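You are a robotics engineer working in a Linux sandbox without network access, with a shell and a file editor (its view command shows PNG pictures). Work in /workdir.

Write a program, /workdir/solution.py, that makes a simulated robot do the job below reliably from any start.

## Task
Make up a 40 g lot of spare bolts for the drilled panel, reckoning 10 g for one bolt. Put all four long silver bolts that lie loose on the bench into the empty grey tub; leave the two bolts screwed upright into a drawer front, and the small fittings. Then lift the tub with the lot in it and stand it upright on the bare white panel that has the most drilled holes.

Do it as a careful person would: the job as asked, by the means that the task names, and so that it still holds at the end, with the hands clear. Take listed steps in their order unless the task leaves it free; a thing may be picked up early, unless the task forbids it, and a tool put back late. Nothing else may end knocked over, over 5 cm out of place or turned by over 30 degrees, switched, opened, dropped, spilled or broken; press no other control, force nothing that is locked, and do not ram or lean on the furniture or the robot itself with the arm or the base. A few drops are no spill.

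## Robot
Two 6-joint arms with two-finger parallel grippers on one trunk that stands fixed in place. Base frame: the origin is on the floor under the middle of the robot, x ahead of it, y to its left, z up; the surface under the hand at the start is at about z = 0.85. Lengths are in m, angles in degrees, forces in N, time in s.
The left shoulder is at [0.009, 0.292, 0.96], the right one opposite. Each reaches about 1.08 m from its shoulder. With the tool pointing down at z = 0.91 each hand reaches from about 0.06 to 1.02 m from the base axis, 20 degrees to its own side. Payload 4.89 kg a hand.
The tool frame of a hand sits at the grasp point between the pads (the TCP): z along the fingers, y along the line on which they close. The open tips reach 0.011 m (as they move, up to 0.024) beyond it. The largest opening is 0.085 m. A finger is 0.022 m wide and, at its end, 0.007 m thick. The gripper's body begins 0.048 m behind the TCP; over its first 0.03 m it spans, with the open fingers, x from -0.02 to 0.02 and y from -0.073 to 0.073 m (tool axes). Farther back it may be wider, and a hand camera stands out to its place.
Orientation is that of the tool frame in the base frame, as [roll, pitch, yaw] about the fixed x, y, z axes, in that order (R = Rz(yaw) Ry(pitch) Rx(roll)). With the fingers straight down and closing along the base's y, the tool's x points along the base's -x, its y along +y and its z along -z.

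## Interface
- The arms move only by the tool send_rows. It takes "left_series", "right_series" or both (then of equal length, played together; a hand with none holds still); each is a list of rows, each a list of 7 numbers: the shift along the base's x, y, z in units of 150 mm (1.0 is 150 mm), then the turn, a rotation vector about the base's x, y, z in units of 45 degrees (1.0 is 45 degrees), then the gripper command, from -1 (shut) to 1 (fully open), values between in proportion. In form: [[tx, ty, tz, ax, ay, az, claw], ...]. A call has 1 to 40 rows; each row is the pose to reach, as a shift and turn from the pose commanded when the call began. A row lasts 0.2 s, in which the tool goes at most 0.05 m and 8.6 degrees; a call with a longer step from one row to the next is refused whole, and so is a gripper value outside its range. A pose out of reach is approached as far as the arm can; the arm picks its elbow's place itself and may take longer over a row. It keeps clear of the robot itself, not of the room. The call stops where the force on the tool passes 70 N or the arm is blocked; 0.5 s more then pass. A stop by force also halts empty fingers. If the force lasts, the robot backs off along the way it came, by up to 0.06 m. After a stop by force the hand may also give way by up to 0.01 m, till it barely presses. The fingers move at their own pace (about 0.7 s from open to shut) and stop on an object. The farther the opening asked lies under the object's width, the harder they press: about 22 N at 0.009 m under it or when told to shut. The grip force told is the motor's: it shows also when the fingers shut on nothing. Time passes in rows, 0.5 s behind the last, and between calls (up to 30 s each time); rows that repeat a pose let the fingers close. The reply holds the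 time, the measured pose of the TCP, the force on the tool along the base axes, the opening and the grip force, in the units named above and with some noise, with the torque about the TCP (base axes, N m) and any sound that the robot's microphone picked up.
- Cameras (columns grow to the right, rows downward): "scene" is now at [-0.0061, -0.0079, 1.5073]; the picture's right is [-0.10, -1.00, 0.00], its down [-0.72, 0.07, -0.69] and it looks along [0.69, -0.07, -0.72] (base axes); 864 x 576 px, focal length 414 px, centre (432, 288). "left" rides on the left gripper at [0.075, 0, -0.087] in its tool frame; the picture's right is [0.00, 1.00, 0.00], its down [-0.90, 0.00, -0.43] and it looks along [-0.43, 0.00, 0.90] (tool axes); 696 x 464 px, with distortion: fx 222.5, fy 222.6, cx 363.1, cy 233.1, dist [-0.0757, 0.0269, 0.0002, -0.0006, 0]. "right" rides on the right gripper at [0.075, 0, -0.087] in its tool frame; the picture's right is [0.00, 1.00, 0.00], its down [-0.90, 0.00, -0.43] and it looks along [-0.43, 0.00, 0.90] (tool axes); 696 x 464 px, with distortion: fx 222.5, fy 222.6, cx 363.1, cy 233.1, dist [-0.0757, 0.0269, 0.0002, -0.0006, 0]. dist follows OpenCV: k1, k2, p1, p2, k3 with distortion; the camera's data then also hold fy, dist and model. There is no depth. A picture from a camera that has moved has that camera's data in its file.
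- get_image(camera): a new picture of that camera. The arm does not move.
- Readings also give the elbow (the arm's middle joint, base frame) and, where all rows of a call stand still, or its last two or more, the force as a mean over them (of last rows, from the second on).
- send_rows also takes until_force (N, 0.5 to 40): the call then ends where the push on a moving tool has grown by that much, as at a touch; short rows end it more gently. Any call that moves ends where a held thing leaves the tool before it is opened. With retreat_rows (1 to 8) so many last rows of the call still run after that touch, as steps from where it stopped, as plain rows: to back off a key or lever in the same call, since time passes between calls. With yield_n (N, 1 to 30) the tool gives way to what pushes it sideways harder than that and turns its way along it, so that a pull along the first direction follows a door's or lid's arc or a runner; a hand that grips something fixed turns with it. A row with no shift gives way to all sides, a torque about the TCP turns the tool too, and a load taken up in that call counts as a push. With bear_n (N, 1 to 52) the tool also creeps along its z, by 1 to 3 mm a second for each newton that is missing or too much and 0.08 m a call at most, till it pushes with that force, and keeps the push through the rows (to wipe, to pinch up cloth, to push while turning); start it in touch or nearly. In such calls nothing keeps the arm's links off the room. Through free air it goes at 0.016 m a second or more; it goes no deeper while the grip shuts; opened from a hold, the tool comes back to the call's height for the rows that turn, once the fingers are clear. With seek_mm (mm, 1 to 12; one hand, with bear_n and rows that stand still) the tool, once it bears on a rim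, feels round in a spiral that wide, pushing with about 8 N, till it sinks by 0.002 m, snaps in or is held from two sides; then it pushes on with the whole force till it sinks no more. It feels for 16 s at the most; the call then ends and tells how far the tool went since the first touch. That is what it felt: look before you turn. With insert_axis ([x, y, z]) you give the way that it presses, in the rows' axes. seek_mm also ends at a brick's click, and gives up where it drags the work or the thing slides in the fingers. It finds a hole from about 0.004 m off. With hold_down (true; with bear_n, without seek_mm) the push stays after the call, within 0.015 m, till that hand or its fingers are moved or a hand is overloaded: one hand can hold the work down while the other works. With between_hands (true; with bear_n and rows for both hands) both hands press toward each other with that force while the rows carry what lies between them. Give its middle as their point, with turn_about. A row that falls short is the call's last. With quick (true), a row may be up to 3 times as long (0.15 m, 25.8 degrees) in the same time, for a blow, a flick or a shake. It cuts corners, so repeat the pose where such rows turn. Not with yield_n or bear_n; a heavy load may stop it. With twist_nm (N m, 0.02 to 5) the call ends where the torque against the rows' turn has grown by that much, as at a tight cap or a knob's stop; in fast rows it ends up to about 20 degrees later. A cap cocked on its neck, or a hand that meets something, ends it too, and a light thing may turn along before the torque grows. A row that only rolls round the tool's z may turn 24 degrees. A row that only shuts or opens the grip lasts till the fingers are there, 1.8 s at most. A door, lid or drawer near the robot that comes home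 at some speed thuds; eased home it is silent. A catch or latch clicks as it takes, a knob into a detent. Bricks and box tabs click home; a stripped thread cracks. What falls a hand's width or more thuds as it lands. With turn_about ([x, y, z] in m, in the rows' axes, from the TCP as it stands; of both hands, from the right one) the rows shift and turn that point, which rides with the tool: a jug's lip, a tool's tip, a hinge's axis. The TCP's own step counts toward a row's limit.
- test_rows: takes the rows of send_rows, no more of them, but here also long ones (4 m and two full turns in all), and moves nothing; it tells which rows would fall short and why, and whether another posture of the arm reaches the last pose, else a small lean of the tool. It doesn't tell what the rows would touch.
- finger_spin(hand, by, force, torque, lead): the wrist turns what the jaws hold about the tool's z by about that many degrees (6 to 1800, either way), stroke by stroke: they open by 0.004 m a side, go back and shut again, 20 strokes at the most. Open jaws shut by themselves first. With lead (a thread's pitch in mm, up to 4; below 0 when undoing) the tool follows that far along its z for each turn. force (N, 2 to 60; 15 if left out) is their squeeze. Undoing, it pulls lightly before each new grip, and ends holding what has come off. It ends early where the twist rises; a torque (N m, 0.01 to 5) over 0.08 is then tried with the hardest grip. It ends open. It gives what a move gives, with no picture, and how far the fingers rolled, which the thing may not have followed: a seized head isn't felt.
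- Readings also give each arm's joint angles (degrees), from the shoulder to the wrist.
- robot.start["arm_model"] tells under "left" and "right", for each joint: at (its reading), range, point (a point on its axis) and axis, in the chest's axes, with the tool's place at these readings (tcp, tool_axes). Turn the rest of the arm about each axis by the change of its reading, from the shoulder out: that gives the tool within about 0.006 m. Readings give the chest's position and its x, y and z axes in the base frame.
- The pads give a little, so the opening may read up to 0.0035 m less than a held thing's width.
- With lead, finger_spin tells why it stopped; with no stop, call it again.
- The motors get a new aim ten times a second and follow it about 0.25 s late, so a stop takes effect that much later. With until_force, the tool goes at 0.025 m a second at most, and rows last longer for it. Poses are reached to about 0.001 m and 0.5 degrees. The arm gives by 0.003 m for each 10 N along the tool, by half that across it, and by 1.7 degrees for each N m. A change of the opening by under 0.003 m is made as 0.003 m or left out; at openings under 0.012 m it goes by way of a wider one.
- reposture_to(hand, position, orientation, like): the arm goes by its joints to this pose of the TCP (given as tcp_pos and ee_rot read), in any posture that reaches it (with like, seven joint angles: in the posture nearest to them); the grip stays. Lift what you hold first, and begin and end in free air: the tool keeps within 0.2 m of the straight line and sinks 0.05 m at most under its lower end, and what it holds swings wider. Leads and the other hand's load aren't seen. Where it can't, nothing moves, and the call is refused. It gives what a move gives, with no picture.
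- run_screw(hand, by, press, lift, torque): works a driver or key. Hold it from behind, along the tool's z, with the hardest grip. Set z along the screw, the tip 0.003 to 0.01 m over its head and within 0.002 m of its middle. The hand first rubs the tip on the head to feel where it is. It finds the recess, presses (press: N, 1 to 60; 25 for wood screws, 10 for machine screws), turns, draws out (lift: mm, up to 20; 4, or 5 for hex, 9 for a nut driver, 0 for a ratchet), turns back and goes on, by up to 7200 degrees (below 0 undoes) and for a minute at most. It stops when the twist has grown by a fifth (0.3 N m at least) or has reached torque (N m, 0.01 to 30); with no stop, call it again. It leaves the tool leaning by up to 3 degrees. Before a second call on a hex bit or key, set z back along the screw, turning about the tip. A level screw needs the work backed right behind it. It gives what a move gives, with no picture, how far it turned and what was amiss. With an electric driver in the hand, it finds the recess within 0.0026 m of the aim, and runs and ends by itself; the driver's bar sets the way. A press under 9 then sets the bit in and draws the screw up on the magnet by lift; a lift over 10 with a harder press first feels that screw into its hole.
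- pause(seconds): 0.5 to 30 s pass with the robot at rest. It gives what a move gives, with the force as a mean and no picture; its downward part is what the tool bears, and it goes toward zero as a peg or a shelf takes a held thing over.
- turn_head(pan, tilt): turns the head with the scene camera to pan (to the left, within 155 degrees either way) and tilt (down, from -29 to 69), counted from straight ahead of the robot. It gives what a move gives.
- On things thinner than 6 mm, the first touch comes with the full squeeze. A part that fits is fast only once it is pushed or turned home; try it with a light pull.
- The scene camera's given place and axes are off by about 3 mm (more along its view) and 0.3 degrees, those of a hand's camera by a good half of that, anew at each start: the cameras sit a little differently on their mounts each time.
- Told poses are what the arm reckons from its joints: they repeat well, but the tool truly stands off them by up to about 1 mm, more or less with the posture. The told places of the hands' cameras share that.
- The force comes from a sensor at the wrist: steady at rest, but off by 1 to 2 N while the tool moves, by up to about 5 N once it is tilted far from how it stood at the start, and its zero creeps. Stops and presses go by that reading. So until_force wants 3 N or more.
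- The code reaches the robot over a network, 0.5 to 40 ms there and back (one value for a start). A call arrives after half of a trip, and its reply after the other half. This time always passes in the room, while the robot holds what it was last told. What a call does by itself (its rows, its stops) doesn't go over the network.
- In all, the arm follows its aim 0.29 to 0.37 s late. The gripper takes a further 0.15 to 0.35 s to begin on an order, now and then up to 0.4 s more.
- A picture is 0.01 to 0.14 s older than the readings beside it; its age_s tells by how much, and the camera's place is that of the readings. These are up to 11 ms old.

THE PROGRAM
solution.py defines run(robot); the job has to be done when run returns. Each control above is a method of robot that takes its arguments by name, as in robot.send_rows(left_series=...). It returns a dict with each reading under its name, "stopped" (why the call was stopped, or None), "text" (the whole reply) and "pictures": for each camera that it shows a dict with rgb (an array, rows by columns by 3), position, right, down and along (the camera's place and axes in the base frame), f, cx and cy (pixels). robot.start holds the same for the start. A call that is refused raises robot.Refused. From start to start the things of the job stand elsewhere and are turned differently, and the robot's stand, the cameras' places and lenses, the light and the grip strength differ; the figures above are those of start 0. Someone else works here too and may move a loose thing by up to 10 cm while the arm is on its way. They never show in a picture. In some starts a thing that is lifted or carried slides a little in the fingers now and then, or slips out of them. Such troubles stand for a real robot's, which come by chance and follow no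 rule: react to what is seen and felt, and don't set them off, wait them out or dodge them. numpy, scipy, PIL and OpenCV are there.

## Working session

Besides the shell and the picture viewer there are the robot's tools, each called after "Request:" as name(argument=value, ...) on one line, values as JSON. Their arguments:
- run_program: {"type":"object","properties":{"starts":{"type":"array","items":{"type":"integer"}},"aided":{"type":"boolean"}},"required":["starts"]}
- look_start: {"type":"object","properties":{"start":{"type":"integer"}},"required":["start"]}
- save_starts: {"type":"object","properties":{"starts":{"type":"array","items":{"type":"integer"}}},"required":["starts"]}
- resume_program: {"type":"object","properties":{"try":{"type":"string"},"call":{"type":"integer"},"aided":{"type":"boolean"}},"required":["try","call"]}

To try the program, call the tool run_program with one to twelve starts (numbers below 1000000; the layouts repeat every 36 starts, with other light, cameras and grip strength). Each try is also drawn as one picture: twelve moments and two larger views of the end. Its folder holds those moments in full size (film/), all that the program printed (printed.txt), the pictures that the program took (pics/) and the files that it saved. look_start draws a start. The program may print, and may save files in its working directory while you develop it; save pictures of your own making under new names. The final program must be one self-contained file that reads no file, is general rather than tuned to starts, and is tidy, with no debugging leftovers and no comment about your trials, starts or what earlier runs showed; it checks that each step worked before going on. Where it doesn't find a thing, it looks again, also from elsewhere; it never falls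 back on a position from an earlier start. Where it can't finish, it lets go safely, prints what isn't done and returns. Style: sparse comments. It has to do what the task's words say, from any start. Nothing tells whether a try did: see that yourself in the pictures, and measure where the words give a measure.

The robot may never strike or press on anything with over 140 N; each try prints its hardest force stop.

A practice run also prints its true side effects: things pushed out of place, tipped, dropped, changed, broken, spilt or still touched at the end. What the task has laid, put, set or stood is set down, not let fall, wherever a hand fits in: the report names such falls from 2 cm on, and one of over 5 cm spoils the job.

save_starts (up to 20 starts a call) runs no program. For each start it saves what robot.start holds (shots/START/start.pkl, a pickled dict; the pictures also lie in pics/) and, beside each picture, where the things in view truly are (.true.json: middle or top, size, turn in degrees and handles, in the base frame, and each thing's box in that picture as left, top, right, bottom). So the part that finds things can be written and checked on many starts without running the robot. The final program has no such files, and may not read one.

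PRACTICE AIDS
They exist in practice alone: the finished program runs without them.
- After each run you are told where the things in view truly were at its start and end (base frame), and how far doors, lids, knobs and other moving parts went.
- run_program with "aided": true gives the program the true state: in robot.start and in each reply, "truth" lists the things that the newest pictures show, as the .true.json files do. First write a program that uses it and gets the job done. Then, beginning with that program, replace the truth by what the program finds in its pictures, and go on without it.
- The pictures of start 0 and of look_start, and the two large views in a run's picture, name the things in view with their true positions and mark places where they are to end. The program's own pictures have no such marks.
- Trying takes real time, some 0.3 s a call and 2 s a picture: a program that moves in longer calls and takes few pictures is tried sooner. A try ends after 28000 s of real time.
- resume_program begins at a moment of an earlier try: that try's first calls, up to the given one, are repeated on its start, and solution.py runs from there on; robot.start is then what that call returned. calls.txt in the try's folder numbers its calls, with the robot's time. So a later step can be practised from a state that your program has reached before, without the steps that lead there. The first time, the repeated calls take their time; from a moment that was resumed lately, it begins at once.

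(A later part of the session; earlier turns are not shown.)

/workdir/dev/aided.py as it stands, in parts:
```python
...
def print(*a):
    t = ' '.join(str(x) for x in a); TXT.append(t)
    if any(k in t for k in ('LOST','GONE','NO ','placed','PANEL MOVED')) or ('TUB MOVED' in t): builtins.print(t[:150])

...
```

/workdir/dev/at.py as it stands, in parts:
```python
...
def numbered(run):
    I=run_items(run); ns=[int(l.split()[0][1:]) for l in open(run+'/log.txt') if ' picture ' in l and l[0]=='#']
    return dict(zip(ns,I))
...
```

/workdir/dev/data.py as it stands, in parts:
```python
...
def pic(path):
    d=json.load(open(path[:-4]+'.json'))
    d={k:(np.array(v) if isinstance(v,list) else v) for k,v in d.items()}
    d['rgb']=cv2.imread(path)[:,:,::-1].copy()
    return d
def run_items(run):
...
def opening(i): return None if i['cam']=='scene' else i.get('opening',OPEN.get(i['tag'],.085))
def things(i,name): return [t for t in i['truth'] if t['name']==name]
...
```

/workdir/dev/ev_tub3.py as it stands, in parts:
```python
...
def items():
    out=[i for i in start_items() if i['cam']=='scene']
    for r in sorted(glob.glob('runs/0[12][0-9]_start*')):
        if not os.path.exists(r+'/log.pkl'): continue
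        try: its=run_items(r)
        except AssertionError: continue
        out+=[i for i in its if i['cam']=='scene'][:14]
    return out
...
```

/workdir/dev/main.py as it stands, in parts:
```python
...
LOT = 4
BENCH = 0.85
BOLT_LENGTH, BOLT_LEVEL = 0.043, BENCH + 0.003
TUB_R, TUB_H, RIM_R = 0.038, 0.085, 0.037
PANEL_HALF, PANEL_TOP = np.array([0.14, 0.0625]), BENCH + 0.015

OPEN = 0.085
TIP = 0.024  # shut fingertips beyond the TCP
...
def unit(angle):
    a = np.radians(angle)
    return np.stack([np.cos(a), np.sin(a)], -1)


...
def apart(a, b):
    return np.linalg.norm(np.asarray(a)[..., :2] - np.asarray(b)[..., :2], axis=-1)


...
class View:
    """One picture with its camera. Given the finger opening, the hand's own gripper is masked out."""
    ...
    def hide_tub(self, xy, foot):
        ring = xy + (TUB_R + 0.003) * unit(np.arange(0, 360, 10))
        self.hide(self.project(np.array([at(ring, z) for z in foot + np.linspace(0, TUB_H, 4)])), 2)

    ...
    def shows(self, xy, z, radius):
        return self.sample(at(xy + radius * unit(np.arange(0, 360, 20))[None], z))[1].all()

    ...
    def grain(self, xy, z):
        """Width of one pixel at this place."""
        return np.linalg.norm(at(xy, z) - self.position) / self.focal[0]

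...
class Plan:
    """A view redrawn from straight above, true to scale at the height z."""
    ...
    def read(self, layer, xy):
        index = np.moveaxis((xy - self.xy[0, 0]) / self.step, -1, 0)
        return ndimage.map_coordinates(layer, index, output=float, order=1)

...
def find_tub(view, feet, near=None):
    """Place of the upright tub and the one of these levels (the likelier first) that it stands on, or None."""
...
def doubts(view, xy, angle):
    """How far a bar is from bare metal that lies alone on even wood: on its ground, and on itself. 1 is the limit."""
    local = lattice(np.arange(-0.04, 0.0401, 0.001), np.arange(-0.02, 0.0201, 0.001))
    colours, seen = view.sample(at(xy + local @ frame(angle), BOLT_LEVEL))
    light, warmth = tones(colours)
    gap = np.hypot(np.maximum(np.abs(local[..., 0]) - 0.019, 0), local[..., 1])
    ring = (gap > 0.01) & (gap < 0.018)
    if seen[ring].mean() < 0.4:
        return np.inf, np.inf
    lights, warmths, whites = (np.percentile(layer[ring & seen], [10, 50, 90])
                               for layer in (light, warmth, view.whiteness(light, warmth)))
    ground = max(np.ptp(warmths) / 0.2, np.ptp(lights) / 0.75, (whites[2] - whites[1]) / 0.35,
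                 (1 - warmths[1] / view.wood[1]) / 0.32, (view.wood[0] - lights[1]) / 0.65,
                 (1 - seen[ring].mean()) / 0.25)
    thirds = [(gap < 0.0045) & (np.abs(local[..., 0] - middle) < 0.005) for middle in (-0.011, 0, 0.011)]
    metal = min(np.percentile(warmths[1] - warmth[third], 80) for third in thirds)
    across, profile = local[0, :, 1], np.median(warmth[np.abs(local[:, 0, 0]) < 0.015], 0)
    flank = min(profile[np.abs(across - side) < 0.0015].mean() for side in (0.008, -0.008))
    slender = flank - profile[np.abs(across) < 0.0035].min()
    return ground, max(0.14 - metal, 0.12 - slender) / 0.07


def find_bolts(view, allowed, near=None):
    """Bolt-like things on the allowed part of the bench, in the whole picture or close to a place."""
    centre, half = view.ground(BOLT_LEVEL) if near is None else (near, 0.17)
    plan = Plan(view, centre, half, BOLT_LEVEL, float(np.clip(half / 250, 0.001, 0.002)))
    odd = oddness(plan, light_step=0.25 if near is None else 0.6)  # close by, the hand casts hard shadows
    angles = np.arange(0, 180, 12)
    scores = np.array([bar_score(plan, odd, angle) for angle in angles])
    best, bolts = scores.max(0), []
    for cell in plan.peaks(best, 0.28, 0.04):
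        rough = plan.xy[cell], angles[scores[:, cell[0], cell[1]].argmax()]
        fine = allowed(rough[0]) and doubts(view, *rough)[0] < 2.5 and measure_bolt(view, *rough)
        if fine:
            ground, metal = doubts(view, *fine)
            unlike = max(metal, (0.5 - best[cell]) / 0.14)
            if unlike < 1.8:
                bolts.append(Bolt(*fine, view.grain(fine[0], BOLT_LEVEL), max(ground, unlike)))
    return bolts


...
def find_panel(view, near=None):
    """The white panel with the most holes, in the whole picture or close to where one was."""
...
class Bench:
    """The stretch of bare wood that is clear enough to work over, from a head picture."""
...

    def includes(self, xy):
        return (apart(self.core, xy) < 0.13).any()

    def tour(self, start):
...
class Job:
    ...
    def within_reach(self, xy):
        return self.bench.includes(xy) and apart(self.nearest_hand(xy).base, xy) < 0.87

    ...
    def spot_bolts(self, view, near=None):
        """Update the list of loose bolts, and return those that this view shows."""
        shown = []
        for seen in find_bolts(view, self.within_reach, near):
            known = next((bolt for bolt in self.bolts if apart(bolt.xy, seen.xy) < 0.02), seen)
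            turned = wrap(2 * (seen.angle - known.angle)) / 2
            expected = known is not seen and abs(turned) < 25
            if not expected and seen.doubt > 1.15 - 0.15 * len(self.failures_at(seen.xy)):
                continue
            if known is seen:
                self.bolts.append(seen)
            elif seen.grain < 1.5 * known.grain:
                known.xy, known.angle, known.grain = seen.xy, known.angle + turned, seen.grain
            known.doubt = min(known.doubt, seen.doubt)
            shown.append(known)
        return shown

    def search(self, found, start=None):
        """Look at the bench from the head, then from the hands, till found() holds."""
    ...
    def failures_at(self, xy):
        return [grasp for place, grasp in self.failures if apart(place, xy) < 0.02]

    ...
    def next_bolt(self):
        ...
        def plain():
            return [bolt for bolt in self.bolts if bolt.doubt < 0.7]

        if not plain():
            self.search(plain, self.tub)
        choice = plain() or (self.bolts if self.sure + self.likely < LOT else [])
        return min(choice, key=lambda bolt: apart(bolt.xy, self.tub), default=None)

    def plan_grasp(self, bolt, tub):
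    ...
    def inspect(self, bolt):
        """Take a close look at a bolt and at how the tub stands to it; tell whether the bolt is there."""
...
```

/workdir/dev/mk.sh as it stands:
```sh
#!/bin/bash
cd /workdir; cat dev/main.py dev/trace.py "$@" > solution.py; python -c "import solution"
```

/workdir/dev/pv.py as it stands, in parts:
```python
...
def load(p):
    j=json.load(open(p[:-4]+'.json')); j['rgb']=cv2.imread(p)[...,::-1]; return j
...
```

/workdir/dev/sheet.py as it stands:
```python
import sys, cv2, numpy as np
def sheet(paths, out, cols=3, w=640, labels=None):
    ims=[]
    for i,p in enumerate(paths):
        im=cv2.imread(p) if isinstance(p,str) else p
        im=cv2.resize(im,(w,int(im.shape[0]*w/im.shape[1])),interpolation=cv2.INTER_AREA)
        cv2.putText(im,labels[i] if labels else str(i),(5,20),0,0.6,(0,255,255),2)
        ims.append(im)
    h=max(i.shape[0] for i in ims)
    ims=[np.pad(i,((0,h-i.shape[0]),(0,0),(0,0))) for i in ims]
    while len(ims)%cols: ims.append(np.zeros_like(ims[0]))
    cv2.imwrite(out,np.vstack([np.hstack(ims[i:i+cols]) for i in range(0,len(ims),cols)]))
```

```bash
cd /workdir && grep -v "^#[0-9]* [0-9]" runs/024_start86/log.txt | sed -n '/take_bolt: /,$p' | cut -c1-210 | grep -v "spot_tub" | sed -n '28,110p'
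```

```text
   spot_bolts: ['[0.6776, 0.3687] a-9 d0.47 err[-3.4, -0.3] yaw-95.0 tilt90']
   inspect: True
#59 picture left take_bolt
   spot_bolts: ['[0.6783, 0.3694] a-5 d0.47 err[-2.7, 0.4] yaw-95.0 tilt90']
   take_bolt: left turn0 tilt35 gap0.164 w0.0059
#66 picture left centre_over_tub
#68 picture left centre_over_tub
#70 picture left release_in_tub
   rim at bottom True 13 1.4602005
   release_in_tub: ok
#74 picture left centre_over_tub
#76 picture left centre_over_tub
   floor change 287
   tub_has_gained: True sure2 likely1
#80 picture scene search
   spot_panel: True [0.8881, 0.2569] a75 h6 err[-8.9, 1.9] yaw-105.0 tilt0
   spot_bolts: []
#81 turn_head {'pan': 63.8, 'tilt': 45}
#82 picture scene search
#83 turn_head {'pan': 28.8, 'tilt': 50.3}
   spot_panel: True [0.8858, 0.2584] a75 h6 err[-11.2, 3.4] yaw-105.0 tilt0
   spot_bolts: []
#84 turn_head {'pan': -6.199999999999999, 'tilt': 45}
#85 picture scene search
#86 turn_head {'pan': 28.8, 'tilt': 50.3}
   spot_panel: True [0.8956, 0.2553] a75 h7 err[-1.4, 0.3] yaw-105.0 tilt0
   spot_bolts: []
#89 picture left look_over
   spot_bolts: ['[0.3328, 0.4431] a135 d1.01 err[-145.2, -8.9] yaw-122.0 tilt90']
#91 picture left look_over
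   spot_bolts: []
#93 picture left look_over
   spot_bolts: ['[0.3324, 0.4233] a129 d1.01 err[-145.6, -28.7] yaw-122.0 tilt90']
#95 picture left look_over
   spot_bolts: []
#97 picture left look_over
   spot_bolts: []
#99 picture left look_over
   spot_bolts: []
#101 picture left look_over
   spot_bolts: []
#103 picture left look_over
   spot_bolts: []
#105 picture left look_over
   spot_bolts: []
#107 picture left look_over
   spot_bolts: []
#109 picture left look_over
   spot_bolts: []
#111 picture left look_over
   spot_bolts: []
#113 picture left look_over
   spot_bolts: []
#115 picture left look_over
   spot_bolts: []
   search: False
#117 picture left inspect
   spot_bolts: []
   inspect: False
#121 picture scene search
   spot_panel: True [0.8888, 0.2564] a75 h7 err[-8.2, 1.4] yaw-105.0 tilt0
   spot_bolts: []
#122 turn_head {'pan': 63.8, 'tilt': 45}
#123 picture scene search
#124 turn_head {'pan': 28.8, 'tilt': 50.3}
   spot_panel: True [0.8856, 0.2598] a75 h6 err[-11.4, 4.8] yaw-105.0 tilt0
   spot_bolts: []
#125 turn_head {'pan': -6.199999999999999, 'tilt': 45}
#126 picture scene search
#127 turn_head {'pan': 28.8, 'tilt': 50.3}
   spot_panel: True [0.8933, 0.2571] a75 h7 err[-3.7, 2.1] yaw-105.0 tilt0
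   spot_bolts: []
#130 picture left look_over
   spot_bolts: ['[0.3317, 0.4446] a135 d1.02 err[-146.3, -7.4] yaw-122.0 tilt90']
#132 picture left look_over
   spot_bolts: ['[0.3699, 0.6868] a133 d1.12 err[-3.1, -0.2] yaw-135.0 tilt90']
#134 picture left look_over
   spot_bolts: []
#136 picture left look_over
   spot_bolts: []
#138 picture left look_over
   spot_bolts: ['[0.3707, 0.6857] a137 d1.12 err[-2.3, -1.3] yaw-135.0 tilt90']
#140 picture left look_over
```

```bash
cd /workdir && grep -v "^#[0-9]* [0-9]" runs/024_start86/log.txt | sed -n '/#140 picture/,$p' | cut -c1-210 | grep -v "spot_tub" | grep -v "spot_bolts: \[\]" | head -50; python dev/at.py runs/024_start86 80,0.373,0.687 132,0.373,0.687 91,0.373,0.687 89
```

```text
#140 picture left look_over
#142 picture left look_over
   spot_bolts: ['[0.3718, 0.6856] a135 d0.73 err[-1.2, -1.4] yaw-135.0 tilt90']
#144 picture left look_over
#146 picture left look_over
#148 picture left look_over
#150 picture left look_over
#152 picture left look_over
#154 picture left look_over
#156 picture left look_over
#158 picture left look_over
   search: False
#160 picture left inspect
   inspect: False
#164 picture scene search
   spot_panel: True [0.8912, 0.2565] a75 h6 err[-5.8, 1.5] yaw-105.0 tilt0
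   spot_bolts: ['[0.3718, 0.6856] a135 d0.73 err[-1.2, -1.4] yaw-135.0 tilt90']
#165 turn_head {'pan': 63.8, 'tilt': 45}
#166 picture scene search
#167 turn_head {'pan': 28.8, 'tilt': 50.3}
   spot_panel: True [0.8852, 0.2586] a75 h7 err[-11.8, 3.6] yaw-105.0 tilt0
#168 turn_head {'pan': -6.199999999999999, 'tilt': 45}
#169 picture scene search
#170 turn_head {'pan': 28.8, 'tilt': 50.3}
   spot_panel: True [0.8919, 0.2553] a75 h6 err[-5.1, 0.3] yaw-105.0 tilt0
#173 picture left look_over
#175 picture left look_over
   spot_bolts: ['[0.3705, 0.686] a131 d0.73 err[-2.5, -1.0] yaw-135.0 tilt90']
#177 picture left look_over
#179 picture left look_over
#181 picture left look_over
#183 picture left look_over
   spot_bolts: ['[0.371, 0.6859] a135 d0.73 err[-2.0, -1.1] yaw-135.0 tilt90']
#185 picture left look_over
   spot_bolts: ['[0.3716, 0.6857] a135 d0.73 err[-1.4, -1.3] yaw-135.0 tilt90']
#187 picture left look_over
#189 picture left look_over
#191 picture left look_over
#193 picture left look_over
   spot_bolts: ['[0.3713, 0.686] a135 d0.29 err[-1.7, -1.0] yaw-135.0 tilt90']
   search: True
#195 picture left inspect
#196 picture scene inspect
   spot_bolts: ['[0.375, 0.6853] a135 d0.29 err[2.0, -1.7] yaw-135.0 tilt90']
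   inspect: True
#199 picture left take_bolt
   spot_bolts: ['[0.3751, 0.6859] a135 d0.29 err[2.1, -1.1] yaw-135.0 tilt90']
   take_bolt: left turn0 tilt35 gap0.192 w0.0059
#206 picture left centre_over_tub
#208 picture left centre_over_tub
80 runs/024_start86/pics/098_scene.png
score 0.45736542 (array([0.374, 0.685]), np.int64(132)) (np.float64(0.5249272049140774), np.float32(1.5794238)) (array([0.37144026, 0.68738699]), np.int64(137)) (np.float64(0.5221607029705495), np.float32(1.6970072))
132 runs/024_start86/pics/155_left.png
score 0.30410755 (array([0.372, 0.684]), np.int64(132)) (np.float64(0.7041868209838876), np.float64(0.9871324811662947)) (array([0.36937576, 0.68701884]), np.int64(131)) (np.float64(0.7132852554321284), np.float64(1.1203171866280692))
91 runs/024_start86/pics/110_left.png
score 0.25879896 (array([0.369, 0.689]), np.int64(132)) (np.float64(0.7364251454671221), np.float64(1.4773013251168388)) (array([0.37125266, 0.6856466 ]), np.int64(131)) (np.float64(0.7209771474202474), np.float64(1.301238741193499))
89 runs/024_start86/pics/108_left.png
```

View /workdir/dev/s1.png

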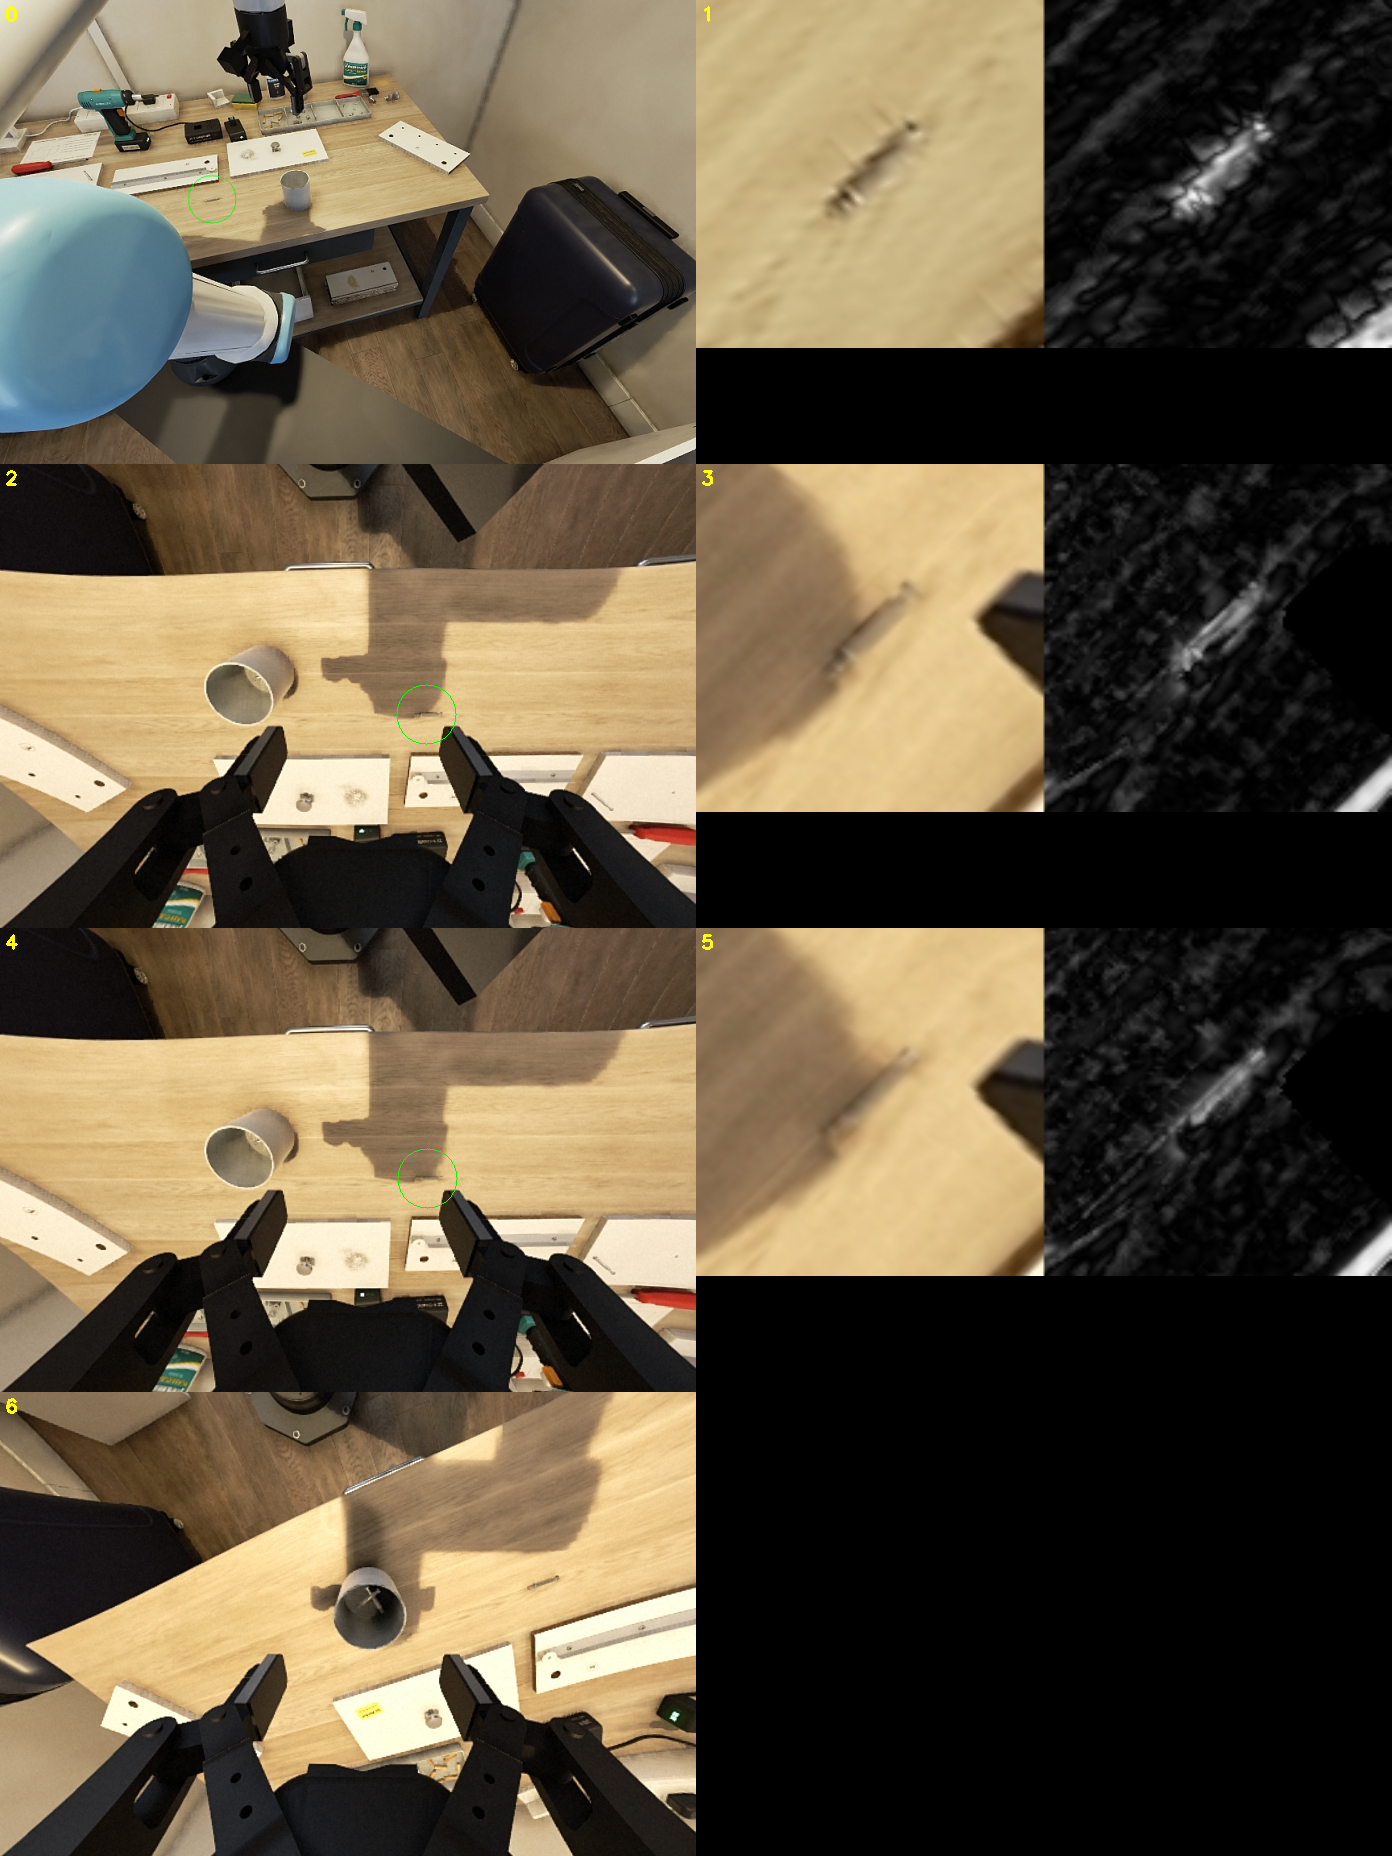

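```bash
cd /workdir && cat > dev/why86.py <<'EOF'
import sys; sys.path.insert(0,'dev')
from at import *
N=numbered(sys.argv[1]); xy=np.array(sys.argv[2].split(','),float); last=int(sys.argv[3])
for n,i in N.items():
    if n>last: break
    v=View(pic(i['path']),opening(i))
    for t in things(i,'glue tub'): v.hide_tub(np.array(t['centre'][:2]),BENCH)
    if not v.shows(xy,BOLT_LEVEL,0.02): continue
    r=[]
    for near in (None,xy):
        B=find_bolts(v,lambda p: apart(p,xy)<0.02,near)
        r.append('%.2f'%B[0].doubt if B else '-')
    print(n,i['cam'],i['tag'],'grain %.1f'%(1000*v.grain(xy,BOLT_LEVEL)),r, end=' | ')
EOF
OMP_NUM_THREADS=1 python dev/why86.py runs/024_start86 0.373,0.687 200
```

```text
3 scene search grain 2.5 ['1.58', '1.63'] | 6 left centre_over_tub grain 1.6 ['-', '-'] | 8 left centre_over_tub grain 1.6 ['-', '-'] | 11 scene inspect grain 2.5 ['-', '-'] | 29 left centre_over_tub grain 1.6 ['-', '-'] | 31 left centre_over_tub grain 1.6 ['-', '-'] | 43 left centre_over_tub grain 1.7 ['-', '-'] | 45 left centre_over_tub grain 1.7 ['-', '-'] | 51 left centre_over_tub grain 1.6 ['-', '-'] | 53 left centre_over_tub grain 1.6 ['-', '1.78'] | 56 scene inspect grain 2.5 ['2.17', '-'] | 66 left centre_over_tub grain 1.5 ['-', '-'] | 68 left centre_over_tub grain 1.5 ['-', '-'] | 74 left centre_over_tub grain 1.6 ['-', '-'] | 76 left centre_over_tub grain 1.6 ['-', '-'] | 80 scene search grain 2.5 ['1.62', '1.70'] | 82 scene search grain 2.5 ['-', '-'] | 89 left look_over grain 1.8 ['-', '-'] | 91 left look_over grain 1.6 ['1.40', '-'] | 93 left look_over grain 2.1 ['1.78', '1.79'] | 95 left look_over grain 1.8 ['-', '-'] | 99 left look_over grain 1.4 ['1.72', '1.72'] | 121 scene search grain 2.5 ['-', '-'] | 123 scene search grain 2.5 ['-', '-'] | 130 left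 look_over grain 1.8 ['-', '-'] | 132 left look_over grain 1.6 ['1.12', '1.40'] | 134 left look_over grain 2.1 ['-', '-'] | 136 left look_over grain 1.9 ['-', '-'] | 138 left look_over grain 1.4 ['1.70', '1.68'] | 142 left look_over grain 1.6 ['0.73', '0.79'] | 164 scene search grain 2.5 ['1.26', '1.35'] | 166 scene search grain 2.5 ['-', '-'] | 173 left look_over grain 1.8 ['-', '-'] | 175 left look_over grain 1.6 ['1.63', '-'] | 177 left look_over grain 2.1 ['-', '-'] | 179 left look_over grain 1.8 ['-', '-'] | 183 left look_over grain 1.4 ['1.71', '1.67'] | 185 left look_over grain 1.6 ['0.86', '0.82'] | 193 left look_over grain 1.4 ['0.29', '0.29'] | 195 left inspect grain 1.1 ['0.57', '0.59'] | 196 scene inspect grain 2.5 ['-', '-'] | 199 left take_bolt grain 0.9 ['0.77', '0.77'] | 
```

```bash
cd /workdir && cat > dev/ev_hint.py <<'EOF'
import sys; sys.path.insert(0,'dev')
from data import *
from multiprocessing import Pool
import main as M
from main import *
def run_one(r):
    try: its=run_items(r)
    except AssertionError: return r,0,[]
    tours=[i for i in its if i['tag']=='look_over']
    if len(tours)<6: return r,0,[]
    sc=[i for i in its if i['tag']=='search'][0]; v=View(pic(sc['path']))
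    tub=find_tub(v,(BENCH,)); 
    if tub: v.hide_tub(*tub)
    bench=Bench(v,tub and tub[0],find_panel(v)); out=[]
    L=[np.array(t['centre'][:2]) for i in its for t in things(i,'spare cam bolt') if t['centre'][2]<0.855]
    for i in [sc]+tours[:14]:
        v=View(pic(i['path']),opening(i))
        for t in things(i,'glue tub'): v.hide_tub(np.array(t['centre'][:2]),t['foot_top_z'][0])
        for b in find_bolts(v,bench.includes):
            if b.doubt<1.8 and min(apart(b.xy,l) for l in L)>0.02:
                near=min(i['truth'],key=lambda t: apart(b.xy,np.array(t.get('centre',[9,9]))))
                out.append((b.xy,b.doubt,doubts(v,b.xy,b.angle)[0],near['name'],apart(b.xy,np.array(near['centre'])),apart(bench.core,b.xy).min()))
    return r,len(tours),out
if __name__=='__main__':
    runs=[r for r in sorted(glob.glob('runs/0[12][0-9]_start*')) if os.path.exists(r+'/log.pkl')]
    with Pool(2) as p:
        for r,n,out in p.imap(run_one,runs):
            if not n: continue
            cl=[]
            for o in sorted(out,key=lambda o:o[1]):
                if all(apart(o[0],c[0])>0.02 for c in cl): cl.append(o)
            print(r,n,'hints',len(cl),'clean ground',sum(c[2]<1.15 for c in cl),' '.join('%.2f/%.2f:%s@%.2f,c%.2f'%(c[1],c[2],c[3][:8],c[4],c[5]) for c in cl[:4]))
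EOF
OMP_NUM_THREADS=1 timeout 570 python dev/ev_hint.py
```

```text
runs/011_start1 25 hints 22 clean ground 2 1.03/0.99:drawer r@0.32,c0.11 1.13/0.91:right be@0.29,c0.06 1.31/1.31:spare kn@0.01,c0.08 1.35/1.35:cam lock@0.01,c0.13
runs/011_start3 44 hints 16 clean ground 2 0.96/0.96:spare kn@0.01,c0.06 1.19/1.19:spare kn@0.01,c0.07 1.30/1.30:glue tub@0.21,c0.06 1.34/1.22:drilled @0.32,c0.12
runs/012_start42 25 hints 21 clean ground 2 1.19/1.19:drilled @0.27,c0.05 1.19/1.19:spare ca@0.10,c0.08 1.30/1.30:spare kn@0.02,c0.09 1.33/1.33:glue tub@0.22,c0.10
runs/015_start16 20 hints 14 clean ground 5 0.85/0.85:cam bolt@0.37,c0.06 1.00/1.00:spare ca@0.15,c0.06 1.05/1.05:spare ca@0.14,c0.06 1.06/1.06:cam bolt@0.40,c0.06
runs/015_start2 18 hints 15 clean ground 5 0.97/0.97:left ben@0.20,c0.05 0.99/0.99:left ben@0.29,c0.06 1.00/1.00:left ben@0.20,c0.06 1.13/1.13:glue tub@0.05,c0.00
runs/015_start4 15 hints 19 clean ground 2 1.10/1.10:spare ca@0.09,c0.06 1.17/1.17:glue tub@0.06,c0.05 1.21/1.01:spare ca@0.23,c0.12 1.35/1.35:spare ca@0.10,c0.05
runs/015_start43 19 hints 15 clean ground 2 0.90/0.90:spare ca@0.23,c0.06 1.21/1.21:spare ca@0.26,c0.06 1.25/1.25:spare ca@0.10,c0.06 1.32/0.82:spare ca@0.08,c0.01
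runs/015_start50 15 hints 11 clean ground 2 0.82/0.82:spare ca@0.11,c0.06 1.11/1.11:spare kn@0.02,c0.07 1.31/1.31:spare ca@0.16,c0.09 1.42/1.42:spare kn@0.01,c0.07
runs/015_start8 15 hints 14 clean ground 4 0.89/0.73:spare ca@0.21,c0.05 1.14/1.14:spare kn@0.02,c0.08 1.15/0.69:spare ca@0.09,c0.06 1.17/1.17:spare ca@0.11,c0.06
runs/021_start72 32 hints 31 clean ground 12 0.98/0.98:spare ca@0.30,c0.06 1.04/1.04:spare kn@0.03,c0.08 1.07/0.72:drilled @0.35,c0.11 1.10/1.10:drilled @0.36,c0.08
runs/023_start72 21 hints 22 clean ground 7 0.93/0.93:spare kn@0.02,c0.09 1.02/1.02:inspecti@0.12,c0.01 1.07/0.72:drilled @0.35,c0.11 1.13/1.05:right be@0.24,c0.10
runs/024_start72 13 hints 22 clean ground 10 0.64/0.64:spare kn@0.03,c0.08 0.82/0.76:spare kn@0.03,c0.08 0.95/0.95:spare ca@0.33,c0.06 1.05/1.05:spare kn@0.02,c0.09
runs/024_start86 41 hints 14 clean ground 3 1.01/1.01:spare ca@0.15,c0.08 1.06/1.06:spare kn@0.02,c0.08 1.25/1.25:spare kn@0.01,c0.07 1.37/1.37:spare kn@0.01,c0.07
runs/024_start91 7 hints 13 clean ground 2 0.92/0.92:spare kn@0.02,c0.09 1.48/1.48:spare ca@0.17,c0.06 1.50/1.50:spare kn@0.03,c0.09 1.53/1.39:spare ca@0.25,c0.10
```

```bash
cd /workdir && cat > dev/show_false.py <<'EOF'
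import sys; sys.path.insert(0,'dev')
from data import *
from main import *
from sheet import sheet
ims=[]
for r in sys.argv[1:]:
    its=run_items(r); tours=[i for i in its if i['tag']=='look_over']
    sc=[i for i in its if i['tag']=='search'][0]; v=View(pic(sc['path']))
    tub=find_tub(v,(BENCH,))
    if tub: v.hide_tub(*tub)
    bench=Bench(v,tub and tub[0],find_panel(v))
    L=[np.array(t['centre'][:2]) for i in its for t in things(i,'spare cam bolt') if t['centre'][2]<0.855]
    for i in tours[:14]:
        v=View(pic(i['path']),opening(i))
        for t in things(i,'glue tub'): v.hide_tub(np.array(t['centre'][:2]),t['foot_top_z'][0])
        for b in find_bolts(v,bench.includes):
            if b.doubt<0.98 and min(apart(b.xy,l) for l in L)>0.02:
                p=Plan(v,b.xy,0.1,BOLT_LEVEL,0.0007); im=p.rgb[:,:,::-1].astype(np.uint8).copy()
                c=np.array(im.shape[:2])//2; d=(unit(b.angle)*0.03/0.0007)[::-1]
                for s in(1,-1): cv2.circle(im,tuple(int(x) for x in c+s*d),3,(0,255,0),1)
                cv2.putText(im,'%s %.2f'%(r[5:],b.doubt),(30,20),0,0.5,(0,0,255),1); ims.append(im)
sheet(ims,'dev/s1.png',4,290)
EOF
OMP_NUM_THREADS=1 python dev/show_false.py runs/024_start72 runs/024_start91 runs/011_start3 runs/015_start16 runs/015_start50 runs/015_start8 runs/015_start43
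```

```text
(no output)
```

View /workdir/dev/s1.png

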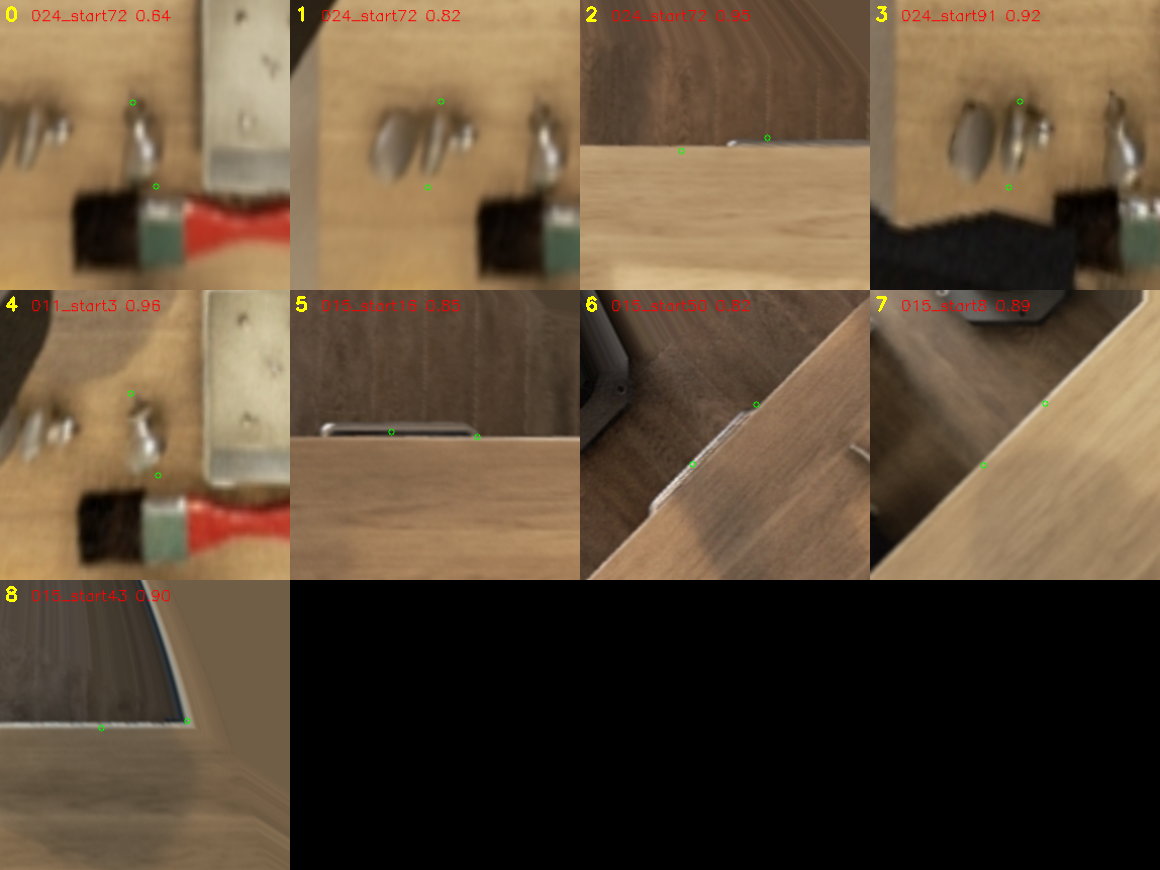

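```bash
cd /workdir && cat > dev/ev_core.py <<'EOF'
import sys; sys.path.insert(0,'dev')
from data import *
from multiprocessing import Pool
from main import *
def run_one(r):
    try: its=run_items(r)
    except AssertionError: return []
    out=[]
    for sc in [i for i in its if i['tag']=='search'][:1]:
        v=View(pic(sc['path'])); tub=find_tub(v,(BENCH,))
        if tub: v.hide_tub(*tub)
        bench=Bench(v,tub and tub[0],find_panel(v))
        L={tuple(np.round(t['centre'][:2],2)) for i in its[:12] for t in things(i,'spare cam bolt') if t['centre'][2]<0.855}
        out+=[(round(float(apart(bench.core,np.array(l)).min()),3),r) for l in L]
    return out
if __name__=='__main__':
    runs=[r for r in sorted(glob.glob('runs/0[12][0-9]_start*')) if os.path.exists(r+'/log.pkl')]
    with Pool(2) as p: res=sum(p.map(run_one,runs),[])
    d=np.array([r[0] for r in res]); print(len(d),np.percentile(d,[50,80,90,95,99,100])); print(sorted(res)[-14:])
EOF
OMP_NUM_THREADS=1 timeout 570 python dev/ev_core.py
```

```text
326 [0.01  0.014 0.014 0.014 0.038 0.07 ]
[(0.014, 'runs/024_start89'), (0.014, 'runs/024_start90'), (0.014, 'runs/024_start91'), (0.014, 'runs/024_start92'), (0.014, 'runs/024_start93'), (0.02, 'runs/013_start48'), (0.02, 'runs/014_start13'), (0.028, 'runs/013_start48'), (0.032, 'runs/013_start48'), (0.032, 'runs/021_start60'), (0.04, 'runs/013_start49'), (0.04, 'runs/024_start85'), (0.045, 'runs/021_start65'), (0.07, 'runs/021_start60')]
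```

```bash
cd /workdir && python - <<'EOF'
s=open('dev/main.py').read()
def rep(a,b):
    global s
    assert s.count(a)==1,a
    s=s.replace(a,b)
rep('''PANEL_HALF, PANEL_TOP = np.array([0.14, 0.0625]), BENCH + 0.015
''','''PANEL_HALF, PANEL_TOP = np.array([0.14, 0.0625]), BENCH + 0.015
PLAIN, CREDIBLE, FAINT = 0.7, 1.15, 1.8  # bounds on the doubt that a thing is a bolt
''')
rep('''            if unlike < 1.8:''','''            if unlike < FAINT:''')
rep('''on its ground, and on itself. 1 is the limit."""''','''on its ground, and on itself."""''')
rep('''    def includes(self, xy):
        return (apart(self.core, xy) < 0.13).any()
''','''    def includes(self, xy, margin=0.05):
        return (apart(self.core, xy) < margin).any()
''')
rep('''self.bench.includes(xy) and apart(self.nearest''','''self.bench.includes(xy, margin=0.13) and apart(self.nearest''')
rep('''        """Update the list of loose bolts, and return those that this view shows."""''','''        """Update the list of possible bolts, and return the credible ones that this view shows."""''')
rep('''            if not expected and seen.doubt > 1.15 - 0.15 * len(self.failures_at(seen.xy)):
                continue
''','''            limit = FAINT if known is seen and near is None and self.bench.includes(seen.xy) else CREDIBLE
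            if not expected and seen.doubt > limit * 0.8 ** len(self.failures_at(seen.xy)):
                continue
''')
rep('''            shown.append(known)
        return shown
''','''            shown.append(known)
        return [bolt for bolt in shown if bolt.doubt < CREDIBLE]
''')
rep('''            return [bolt for bolt in self.bolts if bolt.doubt < 0.7]

        if not plain():
            self.search(plain, self.tub)
        choice = plain() or (self.bolts if self.sure + self.likely < LOT else [])
        return min(choice, key=lambda bolt: apart(bolt.xy, self.tub), default=None)
''','''            return [bolt for bolt in self.bolts if bolt.doubt < PLAIN and self.bench.includes(bolt.xy)]

        if plain() or self.search(plain, self.tub):
            return min(plain(), key=lambda bolt: apart(bolt.xy, self.tub))
        while self.bolts and self.sure + self.likely < LOT:
            likeliest = min(self.bolts, key=lambda bolt: bolt.doubt - 0.5 * self.bench.includes(bolt.xy))
            if self.inspect(likeliest):
                return likeliest
        return None
''')
open('dev/main.py','w').write(s)
EOF
cat dev/trace.py; cat dev/short.py; cat dev/tour.py
```

```text
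# ======== dev tracing (not part of the final file)
import pickle, sys, time, traceback
TXT, LOG, FLOORS, NOW = [], [], [], {}
def note(*a): TXT.append(' '.join(str(x) for x in a))
def r3(x): return np.round(np.asarray(x, float), 4).tolist()
def true_of(name): return [t for t in NOW.get('truth', []) if t['name'] == name]
class Spy:
    def __init__(s, robot): s.r, s.start, s.Refused, s.n = robot, robot.start, robot.Refused, 0
    def __getattr__(s, name):
        def call(**kw):
            for hook in HOOKS: kw = hook(s, name, kw) or kw
            r = getattr(s.r, name)(**kw); s.n += 1
            if name == 'get_image':
                NOW['truth'] = r.get('truth', [])
                f = sys._getframe(1); names = []
                while f and len(names) < 4: names.append(f.f_code.co_name); f = f.f_back
                names = [n for n in names if n not in ('look', 'head_view', 'wrapped', 'call')]
                cam = kw['camera']
                LOG.append(dict(tag=names[0], cam=cam, opening=NOW.get(cam + '_grip_width'), reply={k: v for k, v in r.items() if k != 'pictures'}))
                note(f'#{s.n} picture {cam} {names[0]}')
            else:
                NOW.update({k: v for k, v in r.items() if k not in ('pictures', 'truth')})
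                if name == 'send_rows':
                    h = 'left' if 'left_series' in kw else 'right'
                    extra = [l for l in r['text'].split('\n') if l.split(':')[0] not in r]
                    note(f"#{s.n} {r['time_s']:.1f} {h} n{len(kw[h+'_series'])} {kw.get('until_force','')} P{r[h+'_tcp_pos']} R{r[h+'_ee_rot']} F{r[h+'_force']} w{r[h+'_grip_width']} J{r[h+'_joint angles']}", r['stopped'] or '', extra or '')
                else: note(f'#{s.n}', name, kw)
            return r
        return call
HOOKS = []
def traced(cls, name, say):
    old = getattr(cls, name)
    def wrapped(self, *a, **k):
        try: out = old(self, *a, **k)
        except (Mishap, Unfinished) as e:
            note(f'   !! {name}: {e!r}'); raise
        note(f'   {name}:', say(self, a, out)); return out
    setattr(cls, name, wrapped)
def err(xy, name):
    ts = true_of(name)
    if not ts or xy is None: return ''
    t = min(ts, key=lambda t: apart(t['centre'], xy))
    return f"err{np.round((np.asarray(xy) - t['centre'][:2]) * 1000, 1).tolist()} yaw{t['yaw']} tilt{t.get('tilt')}"
traced(Job, 'spot_tub', lambda s, a, o: f"{o} {None if s.tub is None else r3(s.tub)} {s.foot} {err(s.tub, 'glue tub')}")
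traced(Job, 'spot_panel', lambda s, a, o: f"{o} " + (f"{r3(s.panel.xy)} a{s.panel.angle} h{len(s.panel.holes)} {err(s.panel.xy, 'drilled panel')}" if s.panel else ''))
traced(Job, 'spot_bolts', lambda s, a, o: [f"{r3(b.xy)} a{b.angle:.0f} d{b.doubt:.2f} {err(b.xy, 'spare cam bolt')}" for b in o])
traced(Job, 'inspect', lambda s, a, o: o)
traced(Job, 'take_bolt', lambda s, a, o: f"{a[0].hand.name} turn{a[0].turn} tilt{a[0].tilt} gap{a[0].clearance(s.tub, s.foot):.3f} w{a[0].hand.width}")
traced(Job, 'release_in_tub', lambda s, a, o: 'ok')
traced(Job, 'tub_has_gained', lambda s, a, o: f"{o} sure{s.sure} likely{s.likely}")
traced(Job, 'shift_tub', lambda s, a, o: f'{o} {r3(s.tub)}')
traced(Job, 'place_tub', lambda s, a, o: o)
traced(Job, 'recover', lambda s, a, o: f"sure{s.sure} likely{s.likely}")
traced(Job, 'search', lambda s, a, o: o)
_fc = floor_change
def floor_change(a, b):
    o = _fc(a, b); FLOORS.append((a, b)); note('   floor change', o); return o
_fr = rim_surrounds
def rim_surrounds(view, xy, z):
    colours, seen = view.sample(at(xy + unit(np.arange(0, 360, 5))[:, None] * [[0.031], [RIM_R + 0.003]], z))
    light = tones(colours)[0][seen.all(1)]
    o = _fr(view, xy, z); note('   rim at bottom', o, len(light), np.percentile(light[:, 1] - light[:, 0], 25) if len(light) else None); return o
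_run = run
def run(robot):
    t = time.process_time()
    try: _run(Spy(robot))
    except Exception: note(traceback.format_exc()); raise
    finally:
        note('cpu', time.process_time() - t)
        open('log.txt', 'w').write('\n'.join(TXT))
        pickle.dump(dict(start={k: v for k, v in robot.start.items() if k != 'pictures'}, log=LOG, floors=FLOORS), open('log.pkl', 'wb'))

# ======== dev: pretend that the arms are shorter
STRETCH = 0.745

# ======== dev: only a complete tour
def _do(s):
    s.search(lambda: s.tub is not None); s.search(lambda: False, s.tub)
    note('TOUR', np.round(s.bench.tour(s.tub), 2).tolist()); note('BOLTS', [(r3(b.xy), round(float(b.doubt), 2)) for b in s.bolts])
    print('TOUR', len(s.bench.tour(s.tub)), 'BOLTS', [(np.round(b.xy, 2).tolist(), round(float(b.doubt), 2)) for b in s.bolts])
    raise Unfinished('dev tour only')
Job.do = _do
```

```bash
cd /workdir && cat > dev/faint.py <<'EOF'

# ======== dev: bolts look faint in all wide views (only on odd-looking starts: see FAINT_ON)
_fb = find_bolts
def find_bolts(view, allowed, near=None):
    out = _fb(view, allowed, near)
    if near is None and FAINT_ON:
        for b in out: b.doubt = max(b.doubt, 1.35)
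    return out
_run2 = run
def run(robot):
    global FAINT_ON
    FAINT_ON = round(robot.start['head pan, tilt'][0], 1) not in SKIP
    _run2(robot)
EOF
python - <<'EOF'
import pickle
print([pickle.load(open(f'/workdir/runs/024_start{s}/log.pkl','rb'))['start']['head pan, tilt'] for s in (79,86)])
EOF
```

```text
[[-11.5, 35.1], [28.8, 50.3]]
```

```bash
cd /workdir && echo 'SKIP = (-11.5, 28.8)' >> dev/faint.py && dev/mk.sh dev/faint.py
```

```text
(no output)
```

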